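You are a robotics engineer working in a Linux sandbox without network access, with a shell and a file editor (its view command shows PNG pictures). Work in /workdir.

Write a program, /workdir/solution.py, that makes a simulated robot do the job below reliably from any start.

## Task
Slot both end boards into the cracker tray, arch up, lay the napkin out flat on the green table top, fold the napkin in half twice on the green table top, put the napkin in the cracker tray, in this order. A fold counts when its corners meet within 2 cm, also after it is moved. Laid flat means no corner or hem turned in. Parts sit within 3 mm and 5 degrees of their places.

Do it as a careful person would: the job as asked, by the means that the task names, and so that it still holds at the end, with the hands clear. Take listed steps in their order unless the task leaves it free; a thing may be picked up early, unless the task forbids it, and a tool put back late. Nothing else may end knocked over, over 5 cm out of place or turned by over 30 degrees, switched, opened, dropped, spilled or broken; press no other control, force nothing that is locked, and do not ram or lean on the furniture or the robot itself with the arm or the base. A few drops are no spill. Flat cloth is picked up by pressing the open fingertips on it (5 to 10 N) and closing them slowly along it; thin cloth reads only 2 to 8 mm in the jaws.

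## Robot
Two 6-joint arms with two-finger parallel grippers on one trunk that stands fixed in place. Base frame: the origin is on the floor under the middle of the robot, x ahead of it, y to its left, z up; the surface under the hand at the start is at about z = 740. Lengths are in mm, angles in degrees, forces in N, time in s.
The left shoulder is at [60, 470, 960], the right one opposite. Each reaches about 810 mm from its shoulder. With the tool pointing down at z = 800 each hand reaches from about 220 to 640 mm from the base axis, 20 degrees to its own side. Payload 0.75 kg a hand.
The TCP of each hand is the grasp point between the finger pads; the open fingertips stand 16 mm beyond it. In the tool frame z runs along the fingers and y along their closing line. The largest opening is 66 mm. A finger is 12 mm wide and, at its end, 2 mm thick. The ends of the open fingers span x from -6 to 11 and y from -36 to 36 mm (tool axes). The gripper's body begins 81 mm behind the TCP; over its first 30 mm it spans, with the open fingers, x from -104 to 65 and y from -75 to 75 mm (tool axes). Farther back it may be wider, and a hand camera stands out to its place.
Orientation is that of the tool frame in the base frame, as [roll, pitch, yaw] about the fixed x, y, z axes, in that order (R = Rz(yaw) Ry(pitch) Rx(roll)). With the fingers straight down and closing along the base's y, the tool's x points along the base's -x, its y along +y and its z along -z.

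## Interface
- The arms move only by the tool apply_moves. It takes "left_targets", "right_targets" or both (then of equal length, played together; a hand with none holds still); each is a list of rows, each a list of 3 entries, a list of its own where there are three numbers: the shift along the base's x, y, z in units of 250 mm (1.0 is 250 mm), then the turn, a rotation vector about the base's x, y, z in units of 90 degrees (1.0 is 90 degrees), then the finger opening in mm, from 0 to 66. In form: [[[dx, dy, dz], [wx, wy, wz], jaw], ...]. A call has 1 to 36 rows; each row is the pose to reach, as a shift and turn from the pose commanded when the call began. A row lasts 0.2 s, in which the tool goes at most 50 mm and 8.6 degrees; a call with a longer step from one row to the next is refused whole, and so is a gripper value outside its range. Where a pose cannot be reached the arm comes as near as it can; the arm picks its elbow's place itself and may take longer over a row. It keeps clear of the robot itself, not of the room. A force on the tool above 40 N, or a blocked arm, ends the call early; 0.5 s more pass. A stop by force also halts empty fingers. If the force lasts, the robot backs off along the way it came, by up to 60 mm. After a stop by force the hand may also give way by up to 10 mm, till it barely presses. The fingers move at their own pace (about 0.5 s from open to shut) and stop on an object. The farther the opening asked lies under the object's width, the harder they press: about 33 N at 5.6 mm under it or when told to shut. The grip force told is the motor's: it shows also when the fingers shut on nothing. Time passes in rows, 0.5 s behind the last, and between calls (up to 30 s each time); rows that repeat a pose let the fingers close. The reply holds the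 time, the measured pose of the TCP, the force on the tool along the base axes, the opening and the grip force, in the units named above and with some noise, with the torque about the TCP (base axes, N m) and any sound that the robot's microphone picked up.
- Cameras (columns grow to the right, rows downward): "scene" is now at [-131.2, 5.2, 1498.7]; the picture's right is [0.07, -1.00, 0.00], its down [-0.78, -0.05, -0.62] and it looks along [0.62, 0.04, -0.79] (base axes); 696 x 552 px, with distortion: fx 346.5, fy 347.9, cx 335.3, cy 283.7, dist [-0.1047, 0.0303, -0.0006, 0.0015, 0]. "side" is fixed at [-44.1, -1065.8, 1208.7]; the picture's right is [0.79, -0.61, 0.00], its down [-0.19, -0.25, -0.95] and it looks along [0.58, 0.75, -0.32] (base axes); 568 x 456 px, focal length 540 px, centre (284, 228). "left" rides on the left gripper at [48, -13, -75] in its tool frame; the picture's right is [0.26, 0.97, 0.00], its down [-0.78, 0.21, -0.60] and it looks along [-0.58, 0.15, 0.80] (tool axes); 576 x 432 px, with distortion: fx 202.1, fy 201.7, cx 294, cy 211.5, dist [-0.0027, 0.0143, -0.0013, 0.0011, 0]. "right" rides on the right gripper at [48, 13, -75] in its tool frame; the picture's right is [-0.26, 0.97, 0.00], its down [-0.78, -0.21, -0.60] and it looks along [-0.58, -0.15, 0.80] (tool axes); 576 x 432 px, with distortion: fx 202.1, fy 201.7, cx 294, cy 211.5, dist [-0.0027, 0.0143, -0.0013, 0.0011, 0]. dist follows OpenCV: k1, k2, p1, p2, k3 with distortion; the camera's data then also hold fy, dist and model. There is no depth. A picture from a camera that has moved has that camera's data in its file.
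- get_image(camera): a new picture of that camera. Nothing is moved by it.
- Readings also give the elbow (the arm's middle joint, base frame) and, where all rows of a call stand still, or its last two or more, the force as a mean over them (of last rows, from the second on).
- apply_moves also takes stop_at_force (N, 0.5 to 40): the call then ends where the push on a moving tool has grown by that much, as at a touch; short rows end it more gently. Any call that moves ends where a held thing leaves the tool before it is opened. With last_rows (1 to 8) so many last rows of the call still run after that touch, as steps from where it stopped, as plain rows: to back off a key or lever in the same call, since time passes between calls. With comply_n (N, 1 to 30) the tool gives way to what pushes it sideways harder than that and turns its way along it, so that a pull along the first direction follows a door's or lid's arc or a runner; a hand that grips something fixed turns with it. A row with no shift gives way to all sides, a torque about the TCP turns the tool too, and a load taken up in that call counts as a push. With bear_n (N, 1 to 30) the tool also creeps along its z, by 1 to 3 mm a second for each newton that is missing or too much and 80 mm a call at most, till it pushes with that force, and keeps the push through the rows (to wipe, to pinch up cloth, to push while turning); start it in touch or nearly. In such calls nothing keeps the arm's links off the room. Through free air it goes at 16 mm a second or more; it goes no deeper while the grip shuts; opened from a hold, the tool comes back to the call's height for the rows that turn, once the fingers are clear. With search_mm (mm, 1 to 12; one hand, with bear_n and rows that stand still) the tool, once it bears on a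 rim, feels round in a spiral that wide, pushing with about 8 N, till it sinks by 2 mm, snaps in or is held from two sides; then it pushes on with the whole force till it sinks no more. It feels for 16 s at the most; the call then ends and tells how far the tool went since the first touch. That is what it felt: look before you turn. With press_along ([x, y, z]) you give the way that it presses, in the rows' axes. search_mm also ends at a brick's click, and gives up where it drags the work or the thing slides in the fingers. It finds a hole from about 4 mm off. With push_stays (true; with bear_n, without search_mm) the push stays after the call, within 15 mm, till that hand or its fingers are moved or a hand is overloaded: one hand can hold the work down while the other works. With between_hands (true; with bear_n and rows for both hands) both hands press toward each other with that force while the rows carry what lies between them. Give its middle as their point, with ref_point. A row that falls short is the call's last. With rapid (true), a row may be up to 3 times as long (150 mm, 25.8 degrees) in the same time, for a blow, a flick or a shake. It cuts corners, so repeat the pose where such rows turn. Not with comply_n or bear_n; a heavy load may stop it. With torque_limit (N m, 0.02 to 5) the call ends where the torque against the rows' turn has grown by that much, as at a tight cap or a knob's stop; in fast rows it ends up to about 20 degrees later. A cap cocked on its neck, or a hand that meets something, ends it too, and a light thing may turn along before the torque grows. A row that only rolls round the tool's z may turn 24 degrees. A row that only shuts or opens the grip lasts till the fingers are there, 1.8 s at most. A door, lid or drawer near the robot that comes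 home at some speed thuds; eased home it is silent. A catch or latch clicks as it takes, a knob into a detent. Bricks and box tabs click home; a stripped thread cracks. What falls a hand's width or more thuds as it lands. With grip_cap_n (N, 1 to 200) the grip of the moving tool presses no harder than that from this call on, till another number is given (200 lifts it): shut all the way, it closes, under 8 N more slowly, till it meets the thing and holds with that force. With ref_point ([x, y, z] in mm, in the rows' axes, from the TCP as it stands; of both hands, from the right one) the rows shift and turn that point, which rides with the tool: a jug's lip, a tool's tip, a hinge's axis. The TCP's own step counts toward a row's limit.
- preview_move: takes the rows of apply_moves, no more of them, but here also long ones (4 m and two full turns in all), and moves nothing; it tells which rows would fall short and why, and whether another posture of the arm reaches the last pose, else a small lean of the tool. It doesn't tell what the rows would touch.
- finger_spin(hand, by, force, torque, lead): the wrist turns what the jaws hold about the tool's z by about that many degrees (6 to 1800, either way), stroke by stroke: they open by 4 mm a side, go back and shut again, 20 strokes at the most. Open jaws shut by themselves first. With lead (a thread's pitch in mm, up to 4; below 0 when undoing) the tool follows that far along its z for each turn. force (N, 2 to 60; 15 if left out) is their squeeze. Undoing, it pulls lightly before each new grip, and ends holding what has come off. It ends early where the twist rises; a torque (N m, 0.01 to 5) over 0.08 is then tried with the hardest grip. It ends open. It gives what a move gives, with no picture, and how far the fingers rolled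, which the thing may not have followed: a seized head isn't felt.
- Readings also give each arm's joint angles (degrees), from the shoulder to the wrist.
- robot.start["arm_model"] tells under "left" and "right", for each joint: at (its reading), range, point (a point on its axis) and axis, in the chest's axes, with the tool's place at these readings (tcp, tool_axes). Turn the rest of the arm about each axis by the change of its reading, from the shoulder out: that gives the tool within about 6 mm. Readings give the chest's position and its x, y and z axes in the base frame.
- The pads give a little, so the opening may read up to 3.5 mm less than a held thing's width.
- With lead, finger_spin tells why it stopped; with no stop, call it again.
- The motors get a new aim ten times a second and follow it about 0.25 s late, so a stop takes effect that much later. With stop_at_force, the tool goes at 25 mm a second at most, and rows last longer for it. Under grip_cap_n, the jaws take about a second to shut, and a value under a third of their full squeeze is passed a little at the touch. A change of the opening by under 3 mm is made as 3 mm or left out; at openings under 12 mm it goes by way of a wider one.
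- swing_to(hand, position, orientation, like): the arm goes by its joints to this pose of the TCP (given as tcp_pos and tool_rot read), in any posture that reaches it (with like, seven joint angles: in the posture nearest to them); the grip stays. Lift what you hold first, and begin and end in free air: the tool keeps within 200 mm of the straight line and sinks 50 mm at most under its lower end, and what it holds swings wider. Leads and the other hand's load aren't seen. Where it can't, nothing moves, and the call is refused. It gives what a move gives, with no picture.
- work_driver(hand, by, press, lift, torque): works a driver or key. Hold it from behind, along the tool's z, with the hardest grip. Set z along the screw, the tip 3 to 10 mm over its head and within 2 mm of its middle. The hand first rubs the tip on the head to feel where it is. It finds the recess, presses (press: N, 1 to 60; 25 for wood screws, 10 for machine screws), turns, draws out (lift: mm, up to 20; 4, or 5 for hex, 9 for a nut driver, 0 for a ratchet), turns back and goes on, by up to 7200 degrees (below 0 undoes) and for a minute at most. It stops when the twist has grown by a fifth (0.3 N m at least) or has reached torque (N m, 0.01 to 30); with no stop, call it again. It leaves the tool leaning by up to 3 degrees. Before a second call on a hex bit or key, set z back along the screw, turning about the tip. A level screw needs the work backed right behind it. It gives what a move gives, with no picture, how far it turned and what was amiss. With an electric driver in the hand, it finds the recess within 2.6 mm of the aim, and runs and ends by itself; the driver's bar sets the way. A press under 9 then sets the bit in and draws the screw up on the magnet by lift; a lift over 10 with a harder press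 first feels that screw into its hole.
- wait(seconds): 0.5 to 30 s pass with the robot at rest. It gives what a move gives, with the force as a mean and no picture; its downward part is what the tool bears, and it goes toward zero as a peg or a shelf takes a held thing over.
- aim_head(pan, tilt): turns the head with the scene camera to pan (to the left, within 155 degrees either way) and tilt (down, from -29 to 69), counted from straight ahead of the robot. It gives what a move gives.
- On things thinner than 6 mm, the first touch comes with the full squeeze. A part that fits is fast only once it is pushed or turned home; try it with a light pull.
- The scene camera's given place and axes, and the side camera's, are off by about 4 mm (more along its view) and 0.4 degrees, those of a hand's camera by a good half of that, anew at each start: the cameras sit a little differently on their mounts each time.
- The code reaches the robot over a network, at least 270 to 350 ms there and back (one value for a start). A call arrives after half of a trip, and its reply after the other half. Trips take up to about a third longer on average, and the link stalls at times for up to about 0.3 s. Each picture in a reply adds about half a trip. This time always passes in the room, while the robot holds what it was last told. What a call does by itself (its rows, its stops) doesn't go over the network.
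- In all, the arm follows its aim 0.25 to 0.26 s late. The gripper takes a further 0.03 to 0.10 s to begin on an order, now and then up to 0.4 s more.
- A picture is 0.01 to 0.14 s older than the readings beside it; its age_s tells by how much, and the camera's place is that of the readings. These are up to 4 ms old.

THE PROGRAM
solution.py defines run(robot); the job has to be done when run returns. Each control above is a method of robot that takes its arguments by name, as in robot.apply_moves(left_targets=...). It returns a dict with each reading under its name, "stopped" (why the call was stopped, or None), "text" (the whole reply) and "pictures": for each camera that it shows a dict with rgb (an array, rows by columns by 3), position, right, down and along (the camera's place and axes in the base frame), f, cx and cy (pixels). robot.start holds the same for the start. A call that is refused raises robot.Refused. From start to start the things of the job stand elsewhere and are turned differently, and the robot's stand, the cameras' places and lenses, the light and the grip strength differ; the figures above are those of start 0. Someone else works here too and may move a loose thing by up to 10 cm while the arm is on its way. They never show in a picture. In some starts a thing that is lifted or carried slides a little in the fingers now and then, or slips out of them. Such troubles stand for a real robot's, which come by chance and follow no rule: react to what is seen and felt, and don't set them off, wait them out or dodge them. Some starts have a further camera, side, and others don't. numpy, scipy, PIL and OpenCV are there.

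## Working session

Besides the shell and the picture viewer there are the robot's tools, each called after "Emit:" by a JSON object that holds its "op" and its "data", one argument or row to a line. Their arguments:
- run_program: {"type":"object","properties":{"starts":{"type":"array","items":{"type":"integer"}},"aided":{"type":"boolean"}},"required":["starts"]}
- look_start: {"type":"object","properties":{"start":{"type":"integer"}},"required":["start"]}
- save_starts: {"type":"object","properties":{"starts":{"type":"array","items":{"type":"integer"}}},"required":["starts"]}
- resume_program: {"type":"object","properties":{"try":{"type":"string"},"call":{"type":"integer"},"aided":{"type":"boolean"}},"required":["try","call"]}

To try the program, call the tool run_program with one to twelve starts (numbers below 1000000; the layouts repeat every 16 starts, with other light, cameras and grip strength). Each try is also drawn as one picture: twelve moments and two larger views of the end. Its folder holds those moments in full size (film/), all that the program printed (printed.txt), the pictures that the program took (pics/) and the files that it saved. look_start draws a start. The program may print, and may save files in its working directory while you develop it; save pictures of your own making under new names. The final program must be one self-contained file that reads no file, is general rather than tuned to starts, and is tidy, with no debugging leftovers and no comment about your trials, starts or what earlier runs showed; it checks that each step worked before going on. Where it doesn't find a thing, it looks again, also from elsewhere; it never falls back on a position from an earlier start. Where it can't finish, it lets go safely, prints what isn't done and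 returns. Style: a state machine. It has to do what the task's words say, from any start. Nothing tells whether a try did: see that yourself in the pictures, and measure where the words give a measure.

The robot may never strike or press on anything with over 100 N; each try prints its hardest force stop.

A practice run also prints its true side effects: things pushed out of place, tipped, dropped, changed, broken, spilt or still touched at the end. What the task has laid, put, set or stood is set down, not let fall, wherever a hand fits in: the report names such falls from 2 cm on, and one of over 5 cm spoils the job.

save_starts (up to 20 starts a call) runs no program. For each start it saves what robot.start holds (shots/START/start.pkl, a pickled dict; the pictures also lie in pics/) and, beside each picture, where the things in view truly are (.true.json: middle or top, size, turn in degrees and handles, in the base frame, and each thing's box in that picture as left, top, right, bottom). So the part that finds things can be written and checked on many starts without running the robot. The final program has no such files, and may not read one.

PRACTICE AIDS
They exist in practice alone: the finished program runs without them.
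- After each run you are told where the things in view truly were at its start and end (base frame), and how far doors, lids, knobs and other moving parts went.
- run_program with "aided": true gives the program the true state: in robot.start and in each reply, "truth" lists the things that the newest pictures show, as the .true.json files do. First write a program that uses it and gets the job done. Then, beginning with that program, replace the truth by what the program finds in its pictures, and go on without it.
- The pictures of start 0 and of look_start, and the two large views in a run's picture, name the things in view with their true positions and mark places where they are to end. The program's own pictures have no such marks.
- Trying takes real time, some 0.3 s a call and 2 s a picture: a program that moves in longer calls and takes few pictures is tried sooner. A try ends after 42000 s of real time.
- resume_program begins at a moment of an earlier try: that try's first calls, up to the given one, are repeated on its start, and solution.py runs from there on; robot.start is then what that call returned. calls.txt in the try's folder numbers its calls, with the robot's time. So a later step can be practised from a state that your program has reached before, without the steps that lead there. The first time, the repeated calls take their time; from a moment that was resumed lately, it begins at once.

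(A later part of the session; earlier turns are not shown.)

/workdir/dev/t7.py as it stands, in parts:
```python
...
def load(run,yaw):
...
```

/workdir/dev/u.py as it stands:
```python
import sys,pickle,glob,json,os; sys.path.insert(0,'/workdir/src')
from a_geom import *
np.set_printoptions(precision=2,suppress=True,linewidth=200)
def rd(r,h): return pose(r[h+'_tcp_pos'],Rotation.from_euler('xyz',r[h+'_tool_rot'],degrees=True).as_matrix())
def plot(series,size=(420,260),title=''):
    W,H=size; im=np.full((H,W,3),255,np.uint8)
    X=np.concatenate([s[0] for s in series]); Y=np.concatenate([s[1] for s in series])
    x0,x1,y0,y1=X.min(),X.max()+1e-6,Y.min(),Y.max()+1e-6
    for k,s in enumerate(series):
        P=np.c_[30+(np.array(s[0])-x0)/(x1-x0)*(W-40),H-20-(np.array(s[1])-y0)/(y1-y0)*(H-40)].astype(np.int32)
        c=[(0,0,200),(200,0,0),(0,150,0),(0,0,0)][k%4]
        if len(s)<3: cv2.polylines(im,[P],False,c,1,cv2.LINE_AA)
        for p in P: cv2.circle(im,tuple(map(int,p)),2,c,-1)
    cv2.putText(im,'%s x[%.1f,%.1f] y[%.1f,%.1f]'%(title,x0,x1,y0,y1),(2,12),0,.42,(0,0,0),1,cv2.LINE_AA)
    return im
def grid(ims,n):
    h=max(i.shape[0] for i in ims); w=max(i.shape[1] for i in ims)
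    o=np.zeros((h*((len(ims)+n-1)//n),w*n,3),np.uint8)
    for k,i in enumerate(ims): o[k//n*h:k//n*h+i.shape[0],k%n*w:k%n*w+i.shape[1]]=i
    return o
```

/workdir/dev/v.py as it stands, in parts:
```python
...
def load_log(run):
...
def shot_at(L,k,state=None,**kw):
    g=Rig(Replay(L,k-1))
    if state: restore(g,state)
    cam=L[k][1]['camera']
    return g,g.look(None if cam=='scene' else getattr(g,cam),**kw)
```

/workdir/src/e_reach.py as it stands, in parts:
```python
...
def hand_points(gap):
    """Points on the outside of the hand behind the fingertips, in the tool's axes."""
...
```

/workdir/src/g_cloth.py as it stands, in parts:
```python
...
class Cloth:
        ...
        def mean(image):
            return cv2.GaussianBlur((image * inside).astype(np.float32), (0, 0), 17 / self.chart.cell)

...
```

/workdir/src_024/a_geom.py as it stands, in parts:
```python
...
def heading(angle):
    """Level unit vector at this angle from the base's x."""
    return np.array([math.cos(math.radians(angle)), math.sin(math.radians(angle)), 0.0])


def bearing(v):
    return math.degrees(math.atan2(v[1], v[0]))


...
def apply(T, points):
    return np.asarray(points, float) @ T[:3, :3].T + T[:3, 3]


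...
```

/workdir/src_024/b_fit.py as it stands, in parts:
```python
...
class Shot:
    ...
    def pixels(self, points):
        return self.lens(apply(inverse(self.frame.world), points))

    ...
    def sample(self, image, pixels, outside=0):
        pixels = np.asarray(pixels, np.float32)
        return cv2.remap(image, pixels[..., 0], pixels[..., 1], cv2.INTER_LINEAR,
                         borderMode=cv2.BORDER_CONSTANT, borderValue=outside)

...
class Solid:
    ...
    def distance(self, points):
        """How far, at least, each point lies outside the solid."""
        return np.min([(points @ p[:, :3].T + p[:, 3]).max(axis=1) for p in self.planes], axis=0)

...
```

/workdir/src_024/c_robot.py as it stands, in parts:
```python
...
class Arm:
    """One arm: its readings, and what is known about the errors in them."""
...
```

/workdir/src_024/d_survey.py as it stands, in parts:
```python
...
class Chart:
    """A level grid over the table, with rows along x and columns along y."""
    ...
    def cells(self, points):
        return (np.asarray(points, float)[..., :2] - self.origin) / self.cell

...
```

View /workdir/v/a.png

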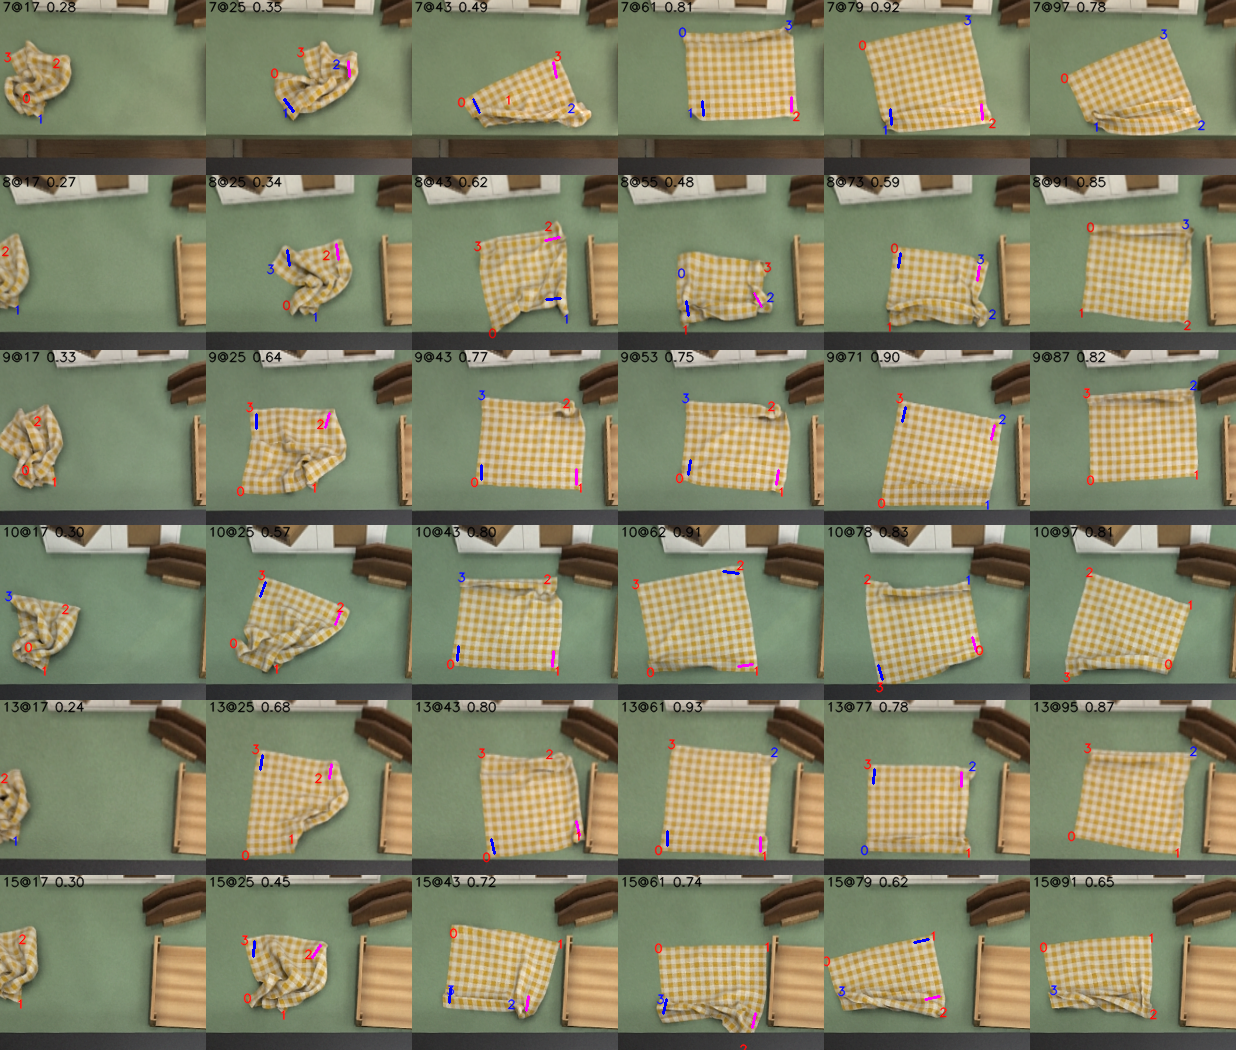

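```bash
cd /workdir/runs; f(){ echo "--- $1"; awk -v a=$2 -v b=$3 '{n=substr($1,2)+0} n>=a && n<=b' 025_start$1/dev.txt | grep -v "edges\|====" | sed 's/ d \[.*//; s/ r[0-9]*\]/]/' | cut -c1-230; }; f 0 91 97; f 2 93 117; f 5 93 130; f 9 43 49; f 15 79 86; f 8 43 50
```

```text
--- 0
[91 t255] VIEW (361,210,1) (287,-122,1) (540,-189,1) (629,147,1) top 16 open 0.87
[91 t255]    cloth [[260, -113], [548, -186], [633, 151], [343, 220]] len [297. 348. 298. 342.] blunt [1. 5. 2. 1.] rag [2. 2. 2. 6.] area 0.94 skew 2 flaws 4.1
[91 t255] lay end [360.  50.] line 105 travel [-1.  -0.3] run 250
[91 t255] take l [485. 175.] yaw 76 lean 0 r [ 406. -140.] yaw -104 lean 0
[95 t270]   bear 12.0 l tip [489. 173. 742.] tilt 0.9 gap 46.2 r tip [ 408. -138.  743.] tilt -0.1 gap 46.4
[96 t276]   bear 12.0 l tip [494. 173. 742.] tilt 0.3 gap 2.3 r tip [ 411. -134.  742.] tilt -0.4 gap 4.4
[96 t276] pinch l tip [494. 173. 742.] F [ 1. -0. 13.] gap 2.3 fl 1.6 r tip [ 411. -134.  742.] F [-2. -4. 14.] gap 4.4 fl 1.7 (387,214,1) (297,-116,1) (515,-185,1) (606,151,1) top 20 open 0.78
[97 t278]   stopped: stopped in row 2 (right hand): the held thing left the tool; the commanded pose is now the measured one
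[97 t278] SETBACK in follow the napkin slipped from the fingers
[97 t278] SETBACK in fold the napkin slipped from the fingers
--- 2
[93 t263] VIEW (287,160,1) (262,-159,1) (595,-210,5) (623,132,1) top 14 open 0.96
[93 t263]    cloth [[276, -174], [602, -208], [625, 140], [284, 166]] len [327. 349. 342. 340.] blunt [10.  8.  2.  2.] rag [ 8.  5.  3. 15.] area 1.05 skew -22 flaws 1.8
[93 t263] lay end [480.  98.] line 102 travel [1.  0.2] run 250
[93 t263] take l [454. 143.] yaw 87 lean 0 r [ 439. -186.] yaw -93 lean 10
[97 t274]   bear 12.0 l tip [457. 140. 741.] tilt 0.7 gap 46.1 r tip [ 440. -186.  743.] tilt 0.0 gap 46.4
[98 t281]   bear 12.0 l tip [461. 138. 741.] tilt 0.3 gap 7.9 r tip [ 441. -184.  744.] tilt -0.7 gap 4.3
[98 t281] pinch l tip [461. 138. 741.] F [-0.  0. 12.] gap 7.9 fl 0.2 r tip [ 441. -184.  744.] F [-3. -3. 13.] gap 4.3 fl 2.3 (313,163,1) (291,-177,1) (576,-215,3) (614,127,1) top 25 open 0.88
[99 t282] follow l tip [444. 147. 757.] F [ 4. -4. -3.] gap 1.8 fl 0.2 r tip [ 437. -189.  766.] F [ 5.  5. -2.] gap 1.8 fl 2.3 (307,156,1) (291,-181,1) (567,-211,3) (600,129,1) top 37 open 0.84
[100 t287] follow l tip [204. 206. 903.] F [ 4. -4. -1.] gap 1.8 fl 0.2 r tip [ 272. -119.  905.] F [ 3.  5. -1.] gap 1.8 fl 2.3 (212,213,6) (258,-123,17) (272,-135,28) (221,203,6) top 176 open 0.09
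[101 t292] follow l tip [442. 258. 748.] F [-5.  3.  2.] gap 1.8 fl 0.2 r tip [518. -62. 750.] F [-9. -5.  2.] gap 1.8 fl 2.3 (296,228,1) (378,-104,1) (396,-114,1) (302,216,1) top 27 open 0.48
[103 t295] released (297,227,1) (378,-104,1) (396,-115,1) (303,215,1) top 17 open 0.50
[105 t301] VIEW (297,227,1) (378,-104,1) (396,-115,1) (303,215,1) top 17 open 0.50
[105 t301]    cloth [[369, -120], [536, -65], [465, 266], [288, 230]] len [175. 339. 181. 359.] blunt [24.  3.  1.  6.] rag [16.  6.  1. 14.] area 0.56 skew 12 flaws 19.4
[105 t301] lay end [360.  86.] line 14 travel [-0.3  1. ] run 250
[105 t301] take l [496.  99.] yaw -165 lean 10 r [343.  59.] yaw 15 lean 20
[110 t318]   bear 12.0 l tip [496.  98. 741.] tilt -0.2 gap 44.3 r tip [344.  63. 747.] tilt -0.6 gap 46.1
[111 t324]   bear 12.0 l tip [497.  94. 740.] tilt -0.3 gap 0.0 r tip [346.  67. 747.] tilt -0.3 gap 4.7
[111 t324] pinch l tip [497.  94. 740.] F [-7.  6. 14.] gap 0.0 fl -1.0 r tip [346.  67. 747.] F [-4. -8. 13.] gap 4.7 fl 4.3 (286,206,1) (351,-78,1) (380,-103,1) (303,213,1) top 19 open 0.48
[112 t326]   bear 6 l tip [497.  87. 741.] tilt -1.1 gap 52.9
[113 t327]   bear 16.0 l tip [497.  87. 741.] tilt -1.1 gap 54.0
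[114 t329]   bear 16.0 l tip [498.  83. 741.] tilt -0.4 gap 0.0
[114 t329] pinch l tip [498.  83. 741.] F [ 1. -5. 14.] gap 0.0 fl -0.9 (286,207,1) (351,-78,1) (380,-103,1) (303,213,1) top 19 open 0.48
[115 t331]   bear 5 l tip [496.  80. 741.] tilt -0.6 gap 45.4 r tip [344.  71. 747.] tilt -0.7 gap 46.1
[116 t333] unpinched (285,205,1) (360,-91,1) (391,-113,1) (300,207,1) top 18 open 0.49
[116 t333] SETBACK in take the fingers did not get hold of the napkin
[116 t333] SETBACK in fold the fingers did not get hold of the napkin
--- 5
[93 t243] VIEW (263,220,1) (279,-119,1) (621,-63,1) (539,272,1) top 24 open 0.92
[93 t243]    cloth [[282, -129], [625, -68], [541, 272], [250, 200]] len [348. 350. 300. 331.] blunt [9. 7. 4. 6.] rag [ 8.  2. 14.  3.] area 1.01 skew 18 flaws 3.7
[93 t243] lay end [340.  50.] line 99 travel [-1.  -0.2] run 250
[93 t243] take l [397. 226.] yaw 100 lean 0 r [451. -89.] yaw -80 lean 0
[97 t258]   bear 12.0 l tip [402. 223. 740.] tilt 0.6 gap 46.0 r tip [454. -86. 742.] tilt -0.9 gap 46.4
[98 t264]   bear 12.0 l tip [403. 222. 740.] tilt -0.3 gap 2.2 r tip [457. -82. 742.] tilt -0.1 gap 7.0
[98 t264] pinch l tip [403. 222. 740.] F [-3.  2. 13.] gap 2.2 fl -0.3 r tip [457. -82. 742.] F [-4. -3. 13.] gap 7.0 fl 1.8 (240,216,1) (308,-122,1) (605,-61,1) (484,264,1) top 26 open 0.84
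[99 t266] follow l tip [391. 232. 763.] F [ 6. -3. -2.] gap 2.0 fl -0.3 r tip [443. -95. 756.] F [ 6.  6. -3.] gap 1.8 fl 1.8 (237,218,1) (300,-118,1) (590,-55,1) (487,276,1) top 34 open 0.83
[100 t270] follow l tip [558. 250. 903.] F [-9.  4. -2.] gap 2.0 fl -0.3 r tip [616. -67. 907.] F [-9. -7. -1.] gap 1.8 fl 1.8 (525,249,1) (584,-81,18) (624,-59,11) (555,278,47) top 183 open 0.13
[101 t274] follow l tip [314. 206. 746.] F [ 4. -3. -2.] gap 2.0 fl -0.3 r tip [ 367. -106.  745.] F [ 5.  5. -2.] gap 1.8 fl 1.8 (479,239,1) (492,-108,1) (508,-78,1) (405,252,1) top 19 open 0.50
[103 t277] released (480,239,1) (492,-108,1) (508,-78,1) (410,254,1) top 22 open 0.51
[105 t283] VIEW (480,239,1) (492,-108,1) (508,-78,1) (410,254,1) top 22 open 0.51
[105 t283]    cloth [[342, -105], [509, -106], [488, 255], [307, 221]] len [167. 362. 184. 329.] blunt [15. 16. 20. 12.] rag [17. 13. 15. 14.] area 0.53 skew 4 flaws 20.4
[105 t283] lay end [370.  98.] line 20 travel [-0.3  0.9] run 250
[105 t283] take l [494.  74.] yaw -175 lean 10 r [340.  59.] yaw 5 lean 20
[110 t299]   bear 12.0 l tip [498.  69. 741.] tilt -0.6 gap 46.2 r tip [342.  65. 745.] tilt -1.1 gap 46.0
[111 t305]   bear 12.0 l tip [500.  66. 741.] tilt -0.3 gap 1.8 r tip [344.  69. 745.] tilt -0.0 gap 2.2
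[111 t305] pinch l tip [500.  66. 741.] F [-4.  4. 13.] gap 1.8 fl -0.2 r tip [344.  69. 745.] F [-1. -3. 13.] gap 2.2 fl 2.4 (514,199,1) (485,-89,1) (493,-63,1) (443,231,1) top 34 open 0.45
[112 t306] follow l tip [487.  83. 753.] F [ 6. -6. -3.] gap 1.8 fl -0.2 r tip [334.  49. 752.] F [ 3.  8. -3.] gap 2.0 fl 2.4 (481,210,1) (490,-83,1) (496,-57,1) (410,229,1) top 37 open 0.45
[113 t311] follow l tip [ 526. -112.  905.] F [-8.  9. -0.] gap 1.8 fl -0.2 r tip [ 384. -165.  906.] F [ 3.  4. -1.] gap 2.0 fl 2.4 (545,-107,28) (496,-125,1) (500,-124,19) (433,-76,1) top 175 open 0.11
[114 t315] follow l tip [446. 125. 744.] F [ 6. -6. -1.] gap 1.8 fl -0.2 r tip [301.  72. 749.] F [-2. -7.  2.] gap 2.0 fl 2.4 (509,7,1) (455,-31,1) (476,-22,2) (393,1,1) top 26 open 0.27
[116 t318] released (507,7,1) (453,-29,1) (472,-20,2) (392,2,1) top 30 open 0.28
[119 t328] VIEW (507,7,1) (453,-29,1) (472,-20,2) (392,2,1) top 30 open 0.28
[119 t328]    cloth [[322, -81], [524, -31], [454, 130], [282, 77]] len [208. 175. 180. 163.] blunt [ 4. 40.  5. 11.] rag [31. 25.  9.  7.] area 0.28 skew -15 flaws 24.0
[119 t328] take r [485.  -8.] yaw -114 lean 25
[123 t341]   bear 12.0 r tip [487.  -5. 746.] tilt -0.0 gap 46.2
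[124 t342]   bear 12.0 r tip [483.   2. 746.] tilt -0.0 gap 0.0
[124 t342] pinch r tip [483.   2. 746.] F [-6. -4. 11.] gap 0.0 fl 3.0 (523,10,1) (472,-29,1) (491,-19,3) (409,0,1) top 31 open 0.28
[125 t344]   bear 6 r tip [490.  -4. 746.] tilt -0.3 gap 53.9
[126 t345]   bear 16.0 r tip [491.  -2. 746.] tilt -0.1 gap 54.1
[127 t347]   bear 16.0 r tip [485.   8. 746.] tilt -0.3 gap 0.0
[127 t347] pinch r tip [485.   8. 746.] F [-4. -0. 13.] gap 0.0 fl 2.8 (524,17,2) (474,-24,1) (494,-13,3) (409,2,1) top 32 open 0.28
[128 t349]   bear 5 r tip [494.  -2. 746.] tilt -0.1 gap 45.5
[129 t350] unpinched (511,10,1) (460,-27,1) (480,-15,2) (398,2,1) top 31 open 0.28
[129 t350] SETBACK in take the fingers did not get hold of the napkin
[129 t350] SETBACK in stow the fingers did not get hold of the napkin
--- 9
[43 t110] VIEW (305,238,1) (284,-103,1) (559,-58,1) (583,216,3) top 26 open 0.77
[43 t110]    cloth [[281, -104], [553, -122], [576, 209], [299, 236]] len [273. 331. 279. 340.] blunt [ 1. 25.  1.  4.] rag [19. 12.  6.  2.] area 0.84 skew -9 flaws 7.2
[43 t110] take l [337. 216.] yaw 87 lean 0 r [322. -89.] yaw -93 lean 0
[47 t122]   bear 12.0 l tip [341. 217. 740.] tilt 0.7 gap 46.2 r tip [323. -89. 745.] tilt 0.2 gap 45.6
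[48 t128]   bear 12.0 l tip [344. 213. 741.] tilt 0.1 gap 4.4 r tip [321. -83. 745.] tilt -0.5 gap 1.7
[48 t128] pinch l tip [344. 213. 741.] F [-3.  3. 13.] gap 4.4 fl -0.0 r tip [321. -83. 745.] F [-5. -4. 13.] gap 1.7 fl 4.2 (331,234,0) (308,-94,1) (552,-55,1) (569,223,2) top 26 open 0.71
[49 t130]   stopped: stopped in row 3 (right hand): the held thing left the tool; the commanded pose is now the measured one
[49 t130] SETBACK in follow the napkin slipped from the fingers
[49 t130] SETBACK in hang the napkin slipped from the fingers
--- 15
[79 t218] VIEW (452,429,1) (531,89,1) (288,57,1) (339,369,26) top 33 open 0.62
[79 t218]    cloth [[273, 37], [539, 92], [461, 436], [328, 389]] len [271. 352. 141. 357.] blunt [23.  3.  8.  2.] rag [10.  4. 50. 15.] area 0.66 skew 76 flaws 23.7
[79 t218] take l [517. 127.] yaw -168 lean 10 r [335.  90.] yaw 12 lean 20
[84 t233]   bear 12.0 l tip [520. 126. 745.] tilt 0.2 gap 45.5 r tip [337.  96. 745.] tilt -0.8 gap 45.9
[85 t239]   bear 12.0 l tip [527. 119. 745.] tilt -2.2 gap 1.3 r tip [339. 100. 745.] tilt -0.6 gap 7.3
[85 t239] pinch l tip [527. 119. 745.] F [-1.  1. 13.] gap 1.3 fl 3.8 r tip [339. 100. 745.] F [-1. -4. 14.] gap 7.3 fl 2.8 (501,401,1) (530,54,1) (289,52,1) (347,364,18) top 29 open 0.65
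[86 t241] SETBACK in follow the napkin slipped from the fingers
[86 t241] SETBACK in hang the napkin slipped from the fingers
--- 8
[43 t109] VIEW (222,182,1) (263,-57,6) (563,2,1) (501,229,1) top 34 open 0.62
[43 t109]    cloth [[296, -65], [567, -51], [512, 243], [243, 184]] len [272. 299. 276. 255.] blunt [ 4. 12. 16.  2.] rag [12. 17. 15. 27.] area 0.66 skew -24 flaws 11.4
[43 t109] take l [332. -15.] yaw -179 lean 15 r [524. -13.] yaw -164 lean 25
[47 t122]   bear 12.0 l tip [336. -18. 743.] tilt -1.0 gap 46.0 r tip [528. -10. 745.] tilt 0.3 gap 46.2
[48 t128]   bear 12.0 l tip [339. -23. 743.] tilt -0.2 gap 7.9 r tip [533.  -4. 745.] tilt 0.7 gap 2.0
[48 t128] pinch l tip [339. -23. 743.] F [-4.  6. 12.] gap 7.9 fl 1.2 r tip [533.  -4. 745.] F [-3. -5. 13.] gap 2.0 fl 2.0 (242,168,2) (277,-56,4) (563,31,1) (510,218,1) top 26 open 0.55
[49 t129]   text: left hand out of reach, approached as far as the arm can: row 1 (row 1: the arm would meet the other arm; short by 31.0 mm and 2.0 degrees)
[49 t129] follow l tip [336. -25. 743.] F [-2.  3. 11.] gap 7.7 fl 1.2 r tip [529. -11. 746.] F [ 6.  8. -1.] gap 2.0 fl 2.0 (242,168,2) (275,-56,1) (560,24,5) (513,213,1) top 26 open 0.56
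[50 t135] SETBACK in follow the hands fell short with the napkin
[50 t135] SETBACK in hang the hands fell short with the napkin
```

```bash
cd /workdir/dev; cat > t39.py <<'E'
from v import *
for d in sys.argv[1:]:
    L=pickle.load(open(glob.glob('/workdir/runs/'+d)[0]+'/log.pkl','rb')); out=d
    for k,e in enumerate(L):
        n=[t for t in e[2].get('truth') or [] if t['name']=='napkin']
        if e[0]=='get_image' and n and n[0]['lies_open']>0.75:
            C=np.array(n[0]['own_corners']); out+=' @%d %s'%(k,np.linalg.norm(C-np.roll(C,-1,0),axis=1).round().astype(int))
    print(out)
E
python3 t39.py 013_start9 024_start4 024_start15 025_start{0,2,3,5,9,13}; python3 - <<'E'
from v import *
for s,k in ((8,48),(2,111),(5,111),(15,85)):
    L=pickle.load(open('/workdir/runs/025_start%d/log.pkl'%s,'rb'))
    for j in (k-2,k):
        A=[Arm(h,L[j][2]) for h in('left','right')]
        print(s,j,[round(spatial.distance.cdist(*(apply(a.reading,hand_points(g)) for a in A)).min()) for g in (46,2)], np.linalg.norm(apply(A[0].reading,[0,0,-200])-apply(A[1].reading,[0,0,-200])).round())
E
grep -h "would meet" ../runs/0[12]*/dev.txt | cut -c1-200 | head
```

```text
013_start9 @6 [327 325 330 331] @13 [325 325 332 322] @15 [317 304 332 308] @17 [318 306 333 313] @22 [330 320 317 329] @25 [329 320 317 330]
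024_start4 @55 [318 340 311 222] @67 [326 308 304 294] @75 [340 325 301 292]
024_start15 @41 [256 274 305 340] @56 [317 267 327 342] @71 [326 307 341 338]
025_start0 @43 [341 238 338 282] @59 [341 276 340 346] @75 [345 334 322 282] @91 [340 262 348 275] @101 [341 231 348 213]
025_start2 @61 [316 334 338 266] @77 [338 343 337 273] @93 [320 337 343 337]
025_start3 @43 [344 316 256 286] @59 [337 328 340 275] @76 [300 334 277 347] @92 [281 343 277 337]
025_start5 @43 [343 292 293 291] @59 [322 297 340 335] @77 [339 277 348 301] @93 [339 347 345 281]
025_start9 @43 [342 279 275 279] @71 [340 281 337 342] @87 [341 282 343 277]
025_start13 @43 [303 276 218 332] @61 [340 326 330 343] @77 [332 272 335 277] @95 [345 326 338 287]
8 46 [49, 49] 163.0
8 48 [56, 56] 162.0
2 109 [33, 33] 198.0
2 111 [28, 28] 197.0
5 109 [31, 31] 190.0
5 111 [30, 30] 189.0
15 83 [63, 63] 226.0
15 85 [64, 64] 226.0
left 280 180 -25 | left hand would fall short: row 7, 8, 9, 10, 11, 12, 13, 14, 15, 16, 17 (row 7: the arm would meet the robot's body; short by 6.0 mm and 0.0 degrees; no clear posture reaches the la
left 280 180 0 | left hand would fall short: row 12, 13, 14, 15, 16, 17 (row 12: the arm would meet the robot's body; short by 5.0 mm and 0.0 degrees; no clear posture reaches the last pose from here;
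left 280 135 0 | left hand would fall short: row 12, 13, 14, 15, 16, 17 (row 12: the arm would meet the robot's body; short by 9.0 mm and 0.0 degrees; no clear posture reaches the last pose from here)
left 280 135 25 | left hand would fall short: row 15, 16, 17 (row 15: the arm would meet the robot's body; short by 6.0 mm and 0.0 degrees; no clear posture reaches the last pose from here)
left 280 225 -25 | left hand would fall short: row 8, 9, 10, 11, 12, 13, 14, 15, 16, 17 (row 8: the arm would meet the robot's body; short by 8.0 mm and 0.0 degrees; no clear posture reaches the last 
left 280 225 0 | left hand would fall short: row 12, 13, 14, 15, 16, 17 (row 12: the arm would meet the robot's body; short by 9.0 mm and 0.0 degrees; no clear posture reaches the last pose from here)
left 280 225 25 | left hand would fall short: row 15, 16, 17 (row 15: the arm would meet the robot's body; short by 6.0 mm and 0.0 degrees; no clear posture reaches the last pose from here)
left 280 90 -25 | left hand would fall short: row 10, 11, 12, 13, 14, 15, 16, 17 (row 10: the arm would meet the robot's body; short by 8.0 mm and 0.0 degrees; no clear posture reaches the last pose f
left 280 90 0 | left hand would fall short: row 10, 11, 12, 13, 14, 15, 16, 17 (row 10: the arm would meet the robot's body; short by 7.0 mm and 0.0 degrees; no clear posture reaches the last pose fro
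left 280 90 25 | left hand would fall short: row 10, 11, 12, 13, 14, 15, 16, 17 (row 10: the arm would meet the robot's body; short by 8.0 mm and 0.0 degrees; no clear posture reaches the last pose fr
```

```bash
cd /workdir/dev; cat > t40.py <<'E'
from v import *
ims=[]
for d,k,st in (('013_start9',22,'../runs/006_start9/state_16.pkl'),('025_start9',87,None),('025_start2',93,None),('025_start13',61,None)):
    d='/workdir/runs/'+d; L=load_log(d); g,sh=shot_at(L,k,st or d+'/state_16.pkl')
    n=[t for t in L[k][2]['truth'] if t['name']=='napkin'][0]; C=np.array(n['own_corners']); c=C.mean(0)
    ch=Chart((c[0]-210,c[0]+210),(c[1]-210,c[1]+210),1.0); px=ch.pixels(sh,741); y=sh.sample(sh.yellow,px)
    w=np.hypot(ch.x-c[0],ch.y-c[1])<120; sig=(y-y[w].mean())[w]; X,Y=ch.x[w],ch.y[w]; out=[]
    for e in (C[1]-C[0],C[2]-C[1]):
        best=max((abs(np.sum(sig*np.exp(2j*np.pi/p*(X*heading(a)[0]+Y*heading(a)[1])))),p,a) for p in np.arange(27,33,.1) for a in bearing(e)+np.arange(-10,10.1,.5))
        out.append('%.1f'%best[1])
    print(d[-11:],n['lies_open'],np.linalg.norm(C-np.roll(C,-1,0),axis=1).round(),out,n['corners'])
    im=sh.sample(sh.rgb,px)[:,:,::-1].astype(np.uint8).copy()
    for p in C: cv2.circle(im,tuple(int(v) for v in ch.cells(p)[::-1].round()),3,(0,0,255),1)
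    ims.append(im[::-1,::-1][:420,:420])
cv2.imwrite('/workdir/v/a.png',grid(ims,4))
E
python3 t40.py
```

```text
/013_start9 0.92 [330. 320. 317. 329.] ['32.9', '32.9'] [[614.0, -4.0, 746.0], [576.0, 311.0, 756.0], [258.0, 272.0, 750.0], [289.0, -56.0, 741.0]]
/025_start9 0.82 [341. 282. 343. 277.] ['29.5', '29.1'] [[609.0, -84.0, 747.0], [589.0, 258.0, 741.0], [312.0, 245.0, 741.0], [327.0, -96.0, 741.0]]
/025_start2 0.96 [320. 337. 343. 337.] ['29.5', '29.9'] [[623.0, 132.0, 741.0], [287.0, 160.0, 741.0], [262.0, -159.0, 741.0], [595.0, -210.0, 745.0]]
025_start13 0.93 [340. 326. 330. 343.] ['29.6', '28.9'] [[587.0, 267.0, 741.0], [247.0, 309.0, 741.0], [229.0, -31.0, 741.0], [553.0, -61.0, 751.0]]
```

View /workdir/v/a.png

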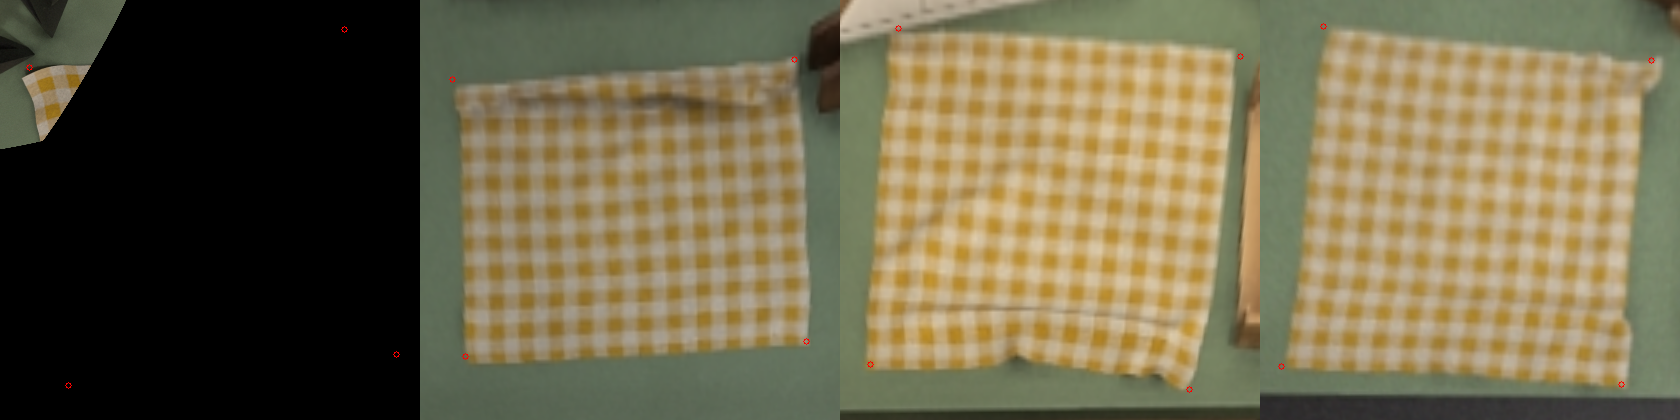

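```bash
cd /workdir/dev; python3 - <<'E'
from v import *
L=pickle.load(open('/workdir/runs/013_start9/log.pkl','rb'))
for k,e in enumerate(L):
    n=[t for t in e[2].get('truth') or [] if t['name']=='napkin']
    if e[0]=='get_image' and n:
        C=np.array(n[0]['own_corners']); print(k,e[1]['camera'],n[0]['lies_open'],np.linalg.norm(C-np.roll(C,-1,0),axis=1).round(),C[:,2],n[0]['top_z'])
E
sed -i "s/('013_start9',22,/('013_start9',6,/; s/('025_start9',87,None),('025_start2',93,None),('025_start13',61,None)/('024_start4',75,None),('024_start15',71,None),('025_start3',92,None)/" t40.py; python3 t40.py
```

```text
6 scene 0.97 [327. 325. 330. 331.] [741. 742. 755. 747.] 756.0
13 left 0.96 [325. 325. 332. 322.] [741. 743. 755. 747.] 756.0
15 left 0.88 [317. 304. 332. 308.] [741. 741. 755. 747.] 760.0
17 scene 0.9 [318. 306. 333. 313.] [741. 753. 755. 748.] 756.0
22 left 0.92 [330. 320. 317. 329.] [741. 750. 756. 746.] 756.0
25 scene 0.92 [329. 320. 317. 330.] [741. 750. 757. 747.] 757.0
/013_start9 0.97 [327. 325. 330. 331.] ['29.2', '29.4'] [[597.0, -42.0, 747.0], [592.0, 288.0, 755.0], [268.0, 267.0, 742.0], [267.0, -60.0, 741.0]]
/024_start4 0.98 [340. 325. 301. 292.] ['29.6', '29.1'] [[587.0, 262.0, 741.0], [247.0, 266.0, 741.0], [236.0, -59.0, 741.0], [580.0, -29.0, 747.0]]
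024_start15 0.97 [326. 307. 341. 338.] ['29.4', '29.5'] [[614.0, 264.0, 741.0], [298.0, 383.0, 741.0], [202.0, 63.0, 741.0], [498.0, -57.0, 741.0]]
/025_start3 0.81 [281. 343. 277. 337.] ['29.6', '29.7'] [[594.0, -106.0, 741.0], [580.0, 239.0, 741.0], [302.0, 225.0, 741.0], [319.0, -118.0, 741.0]]
```

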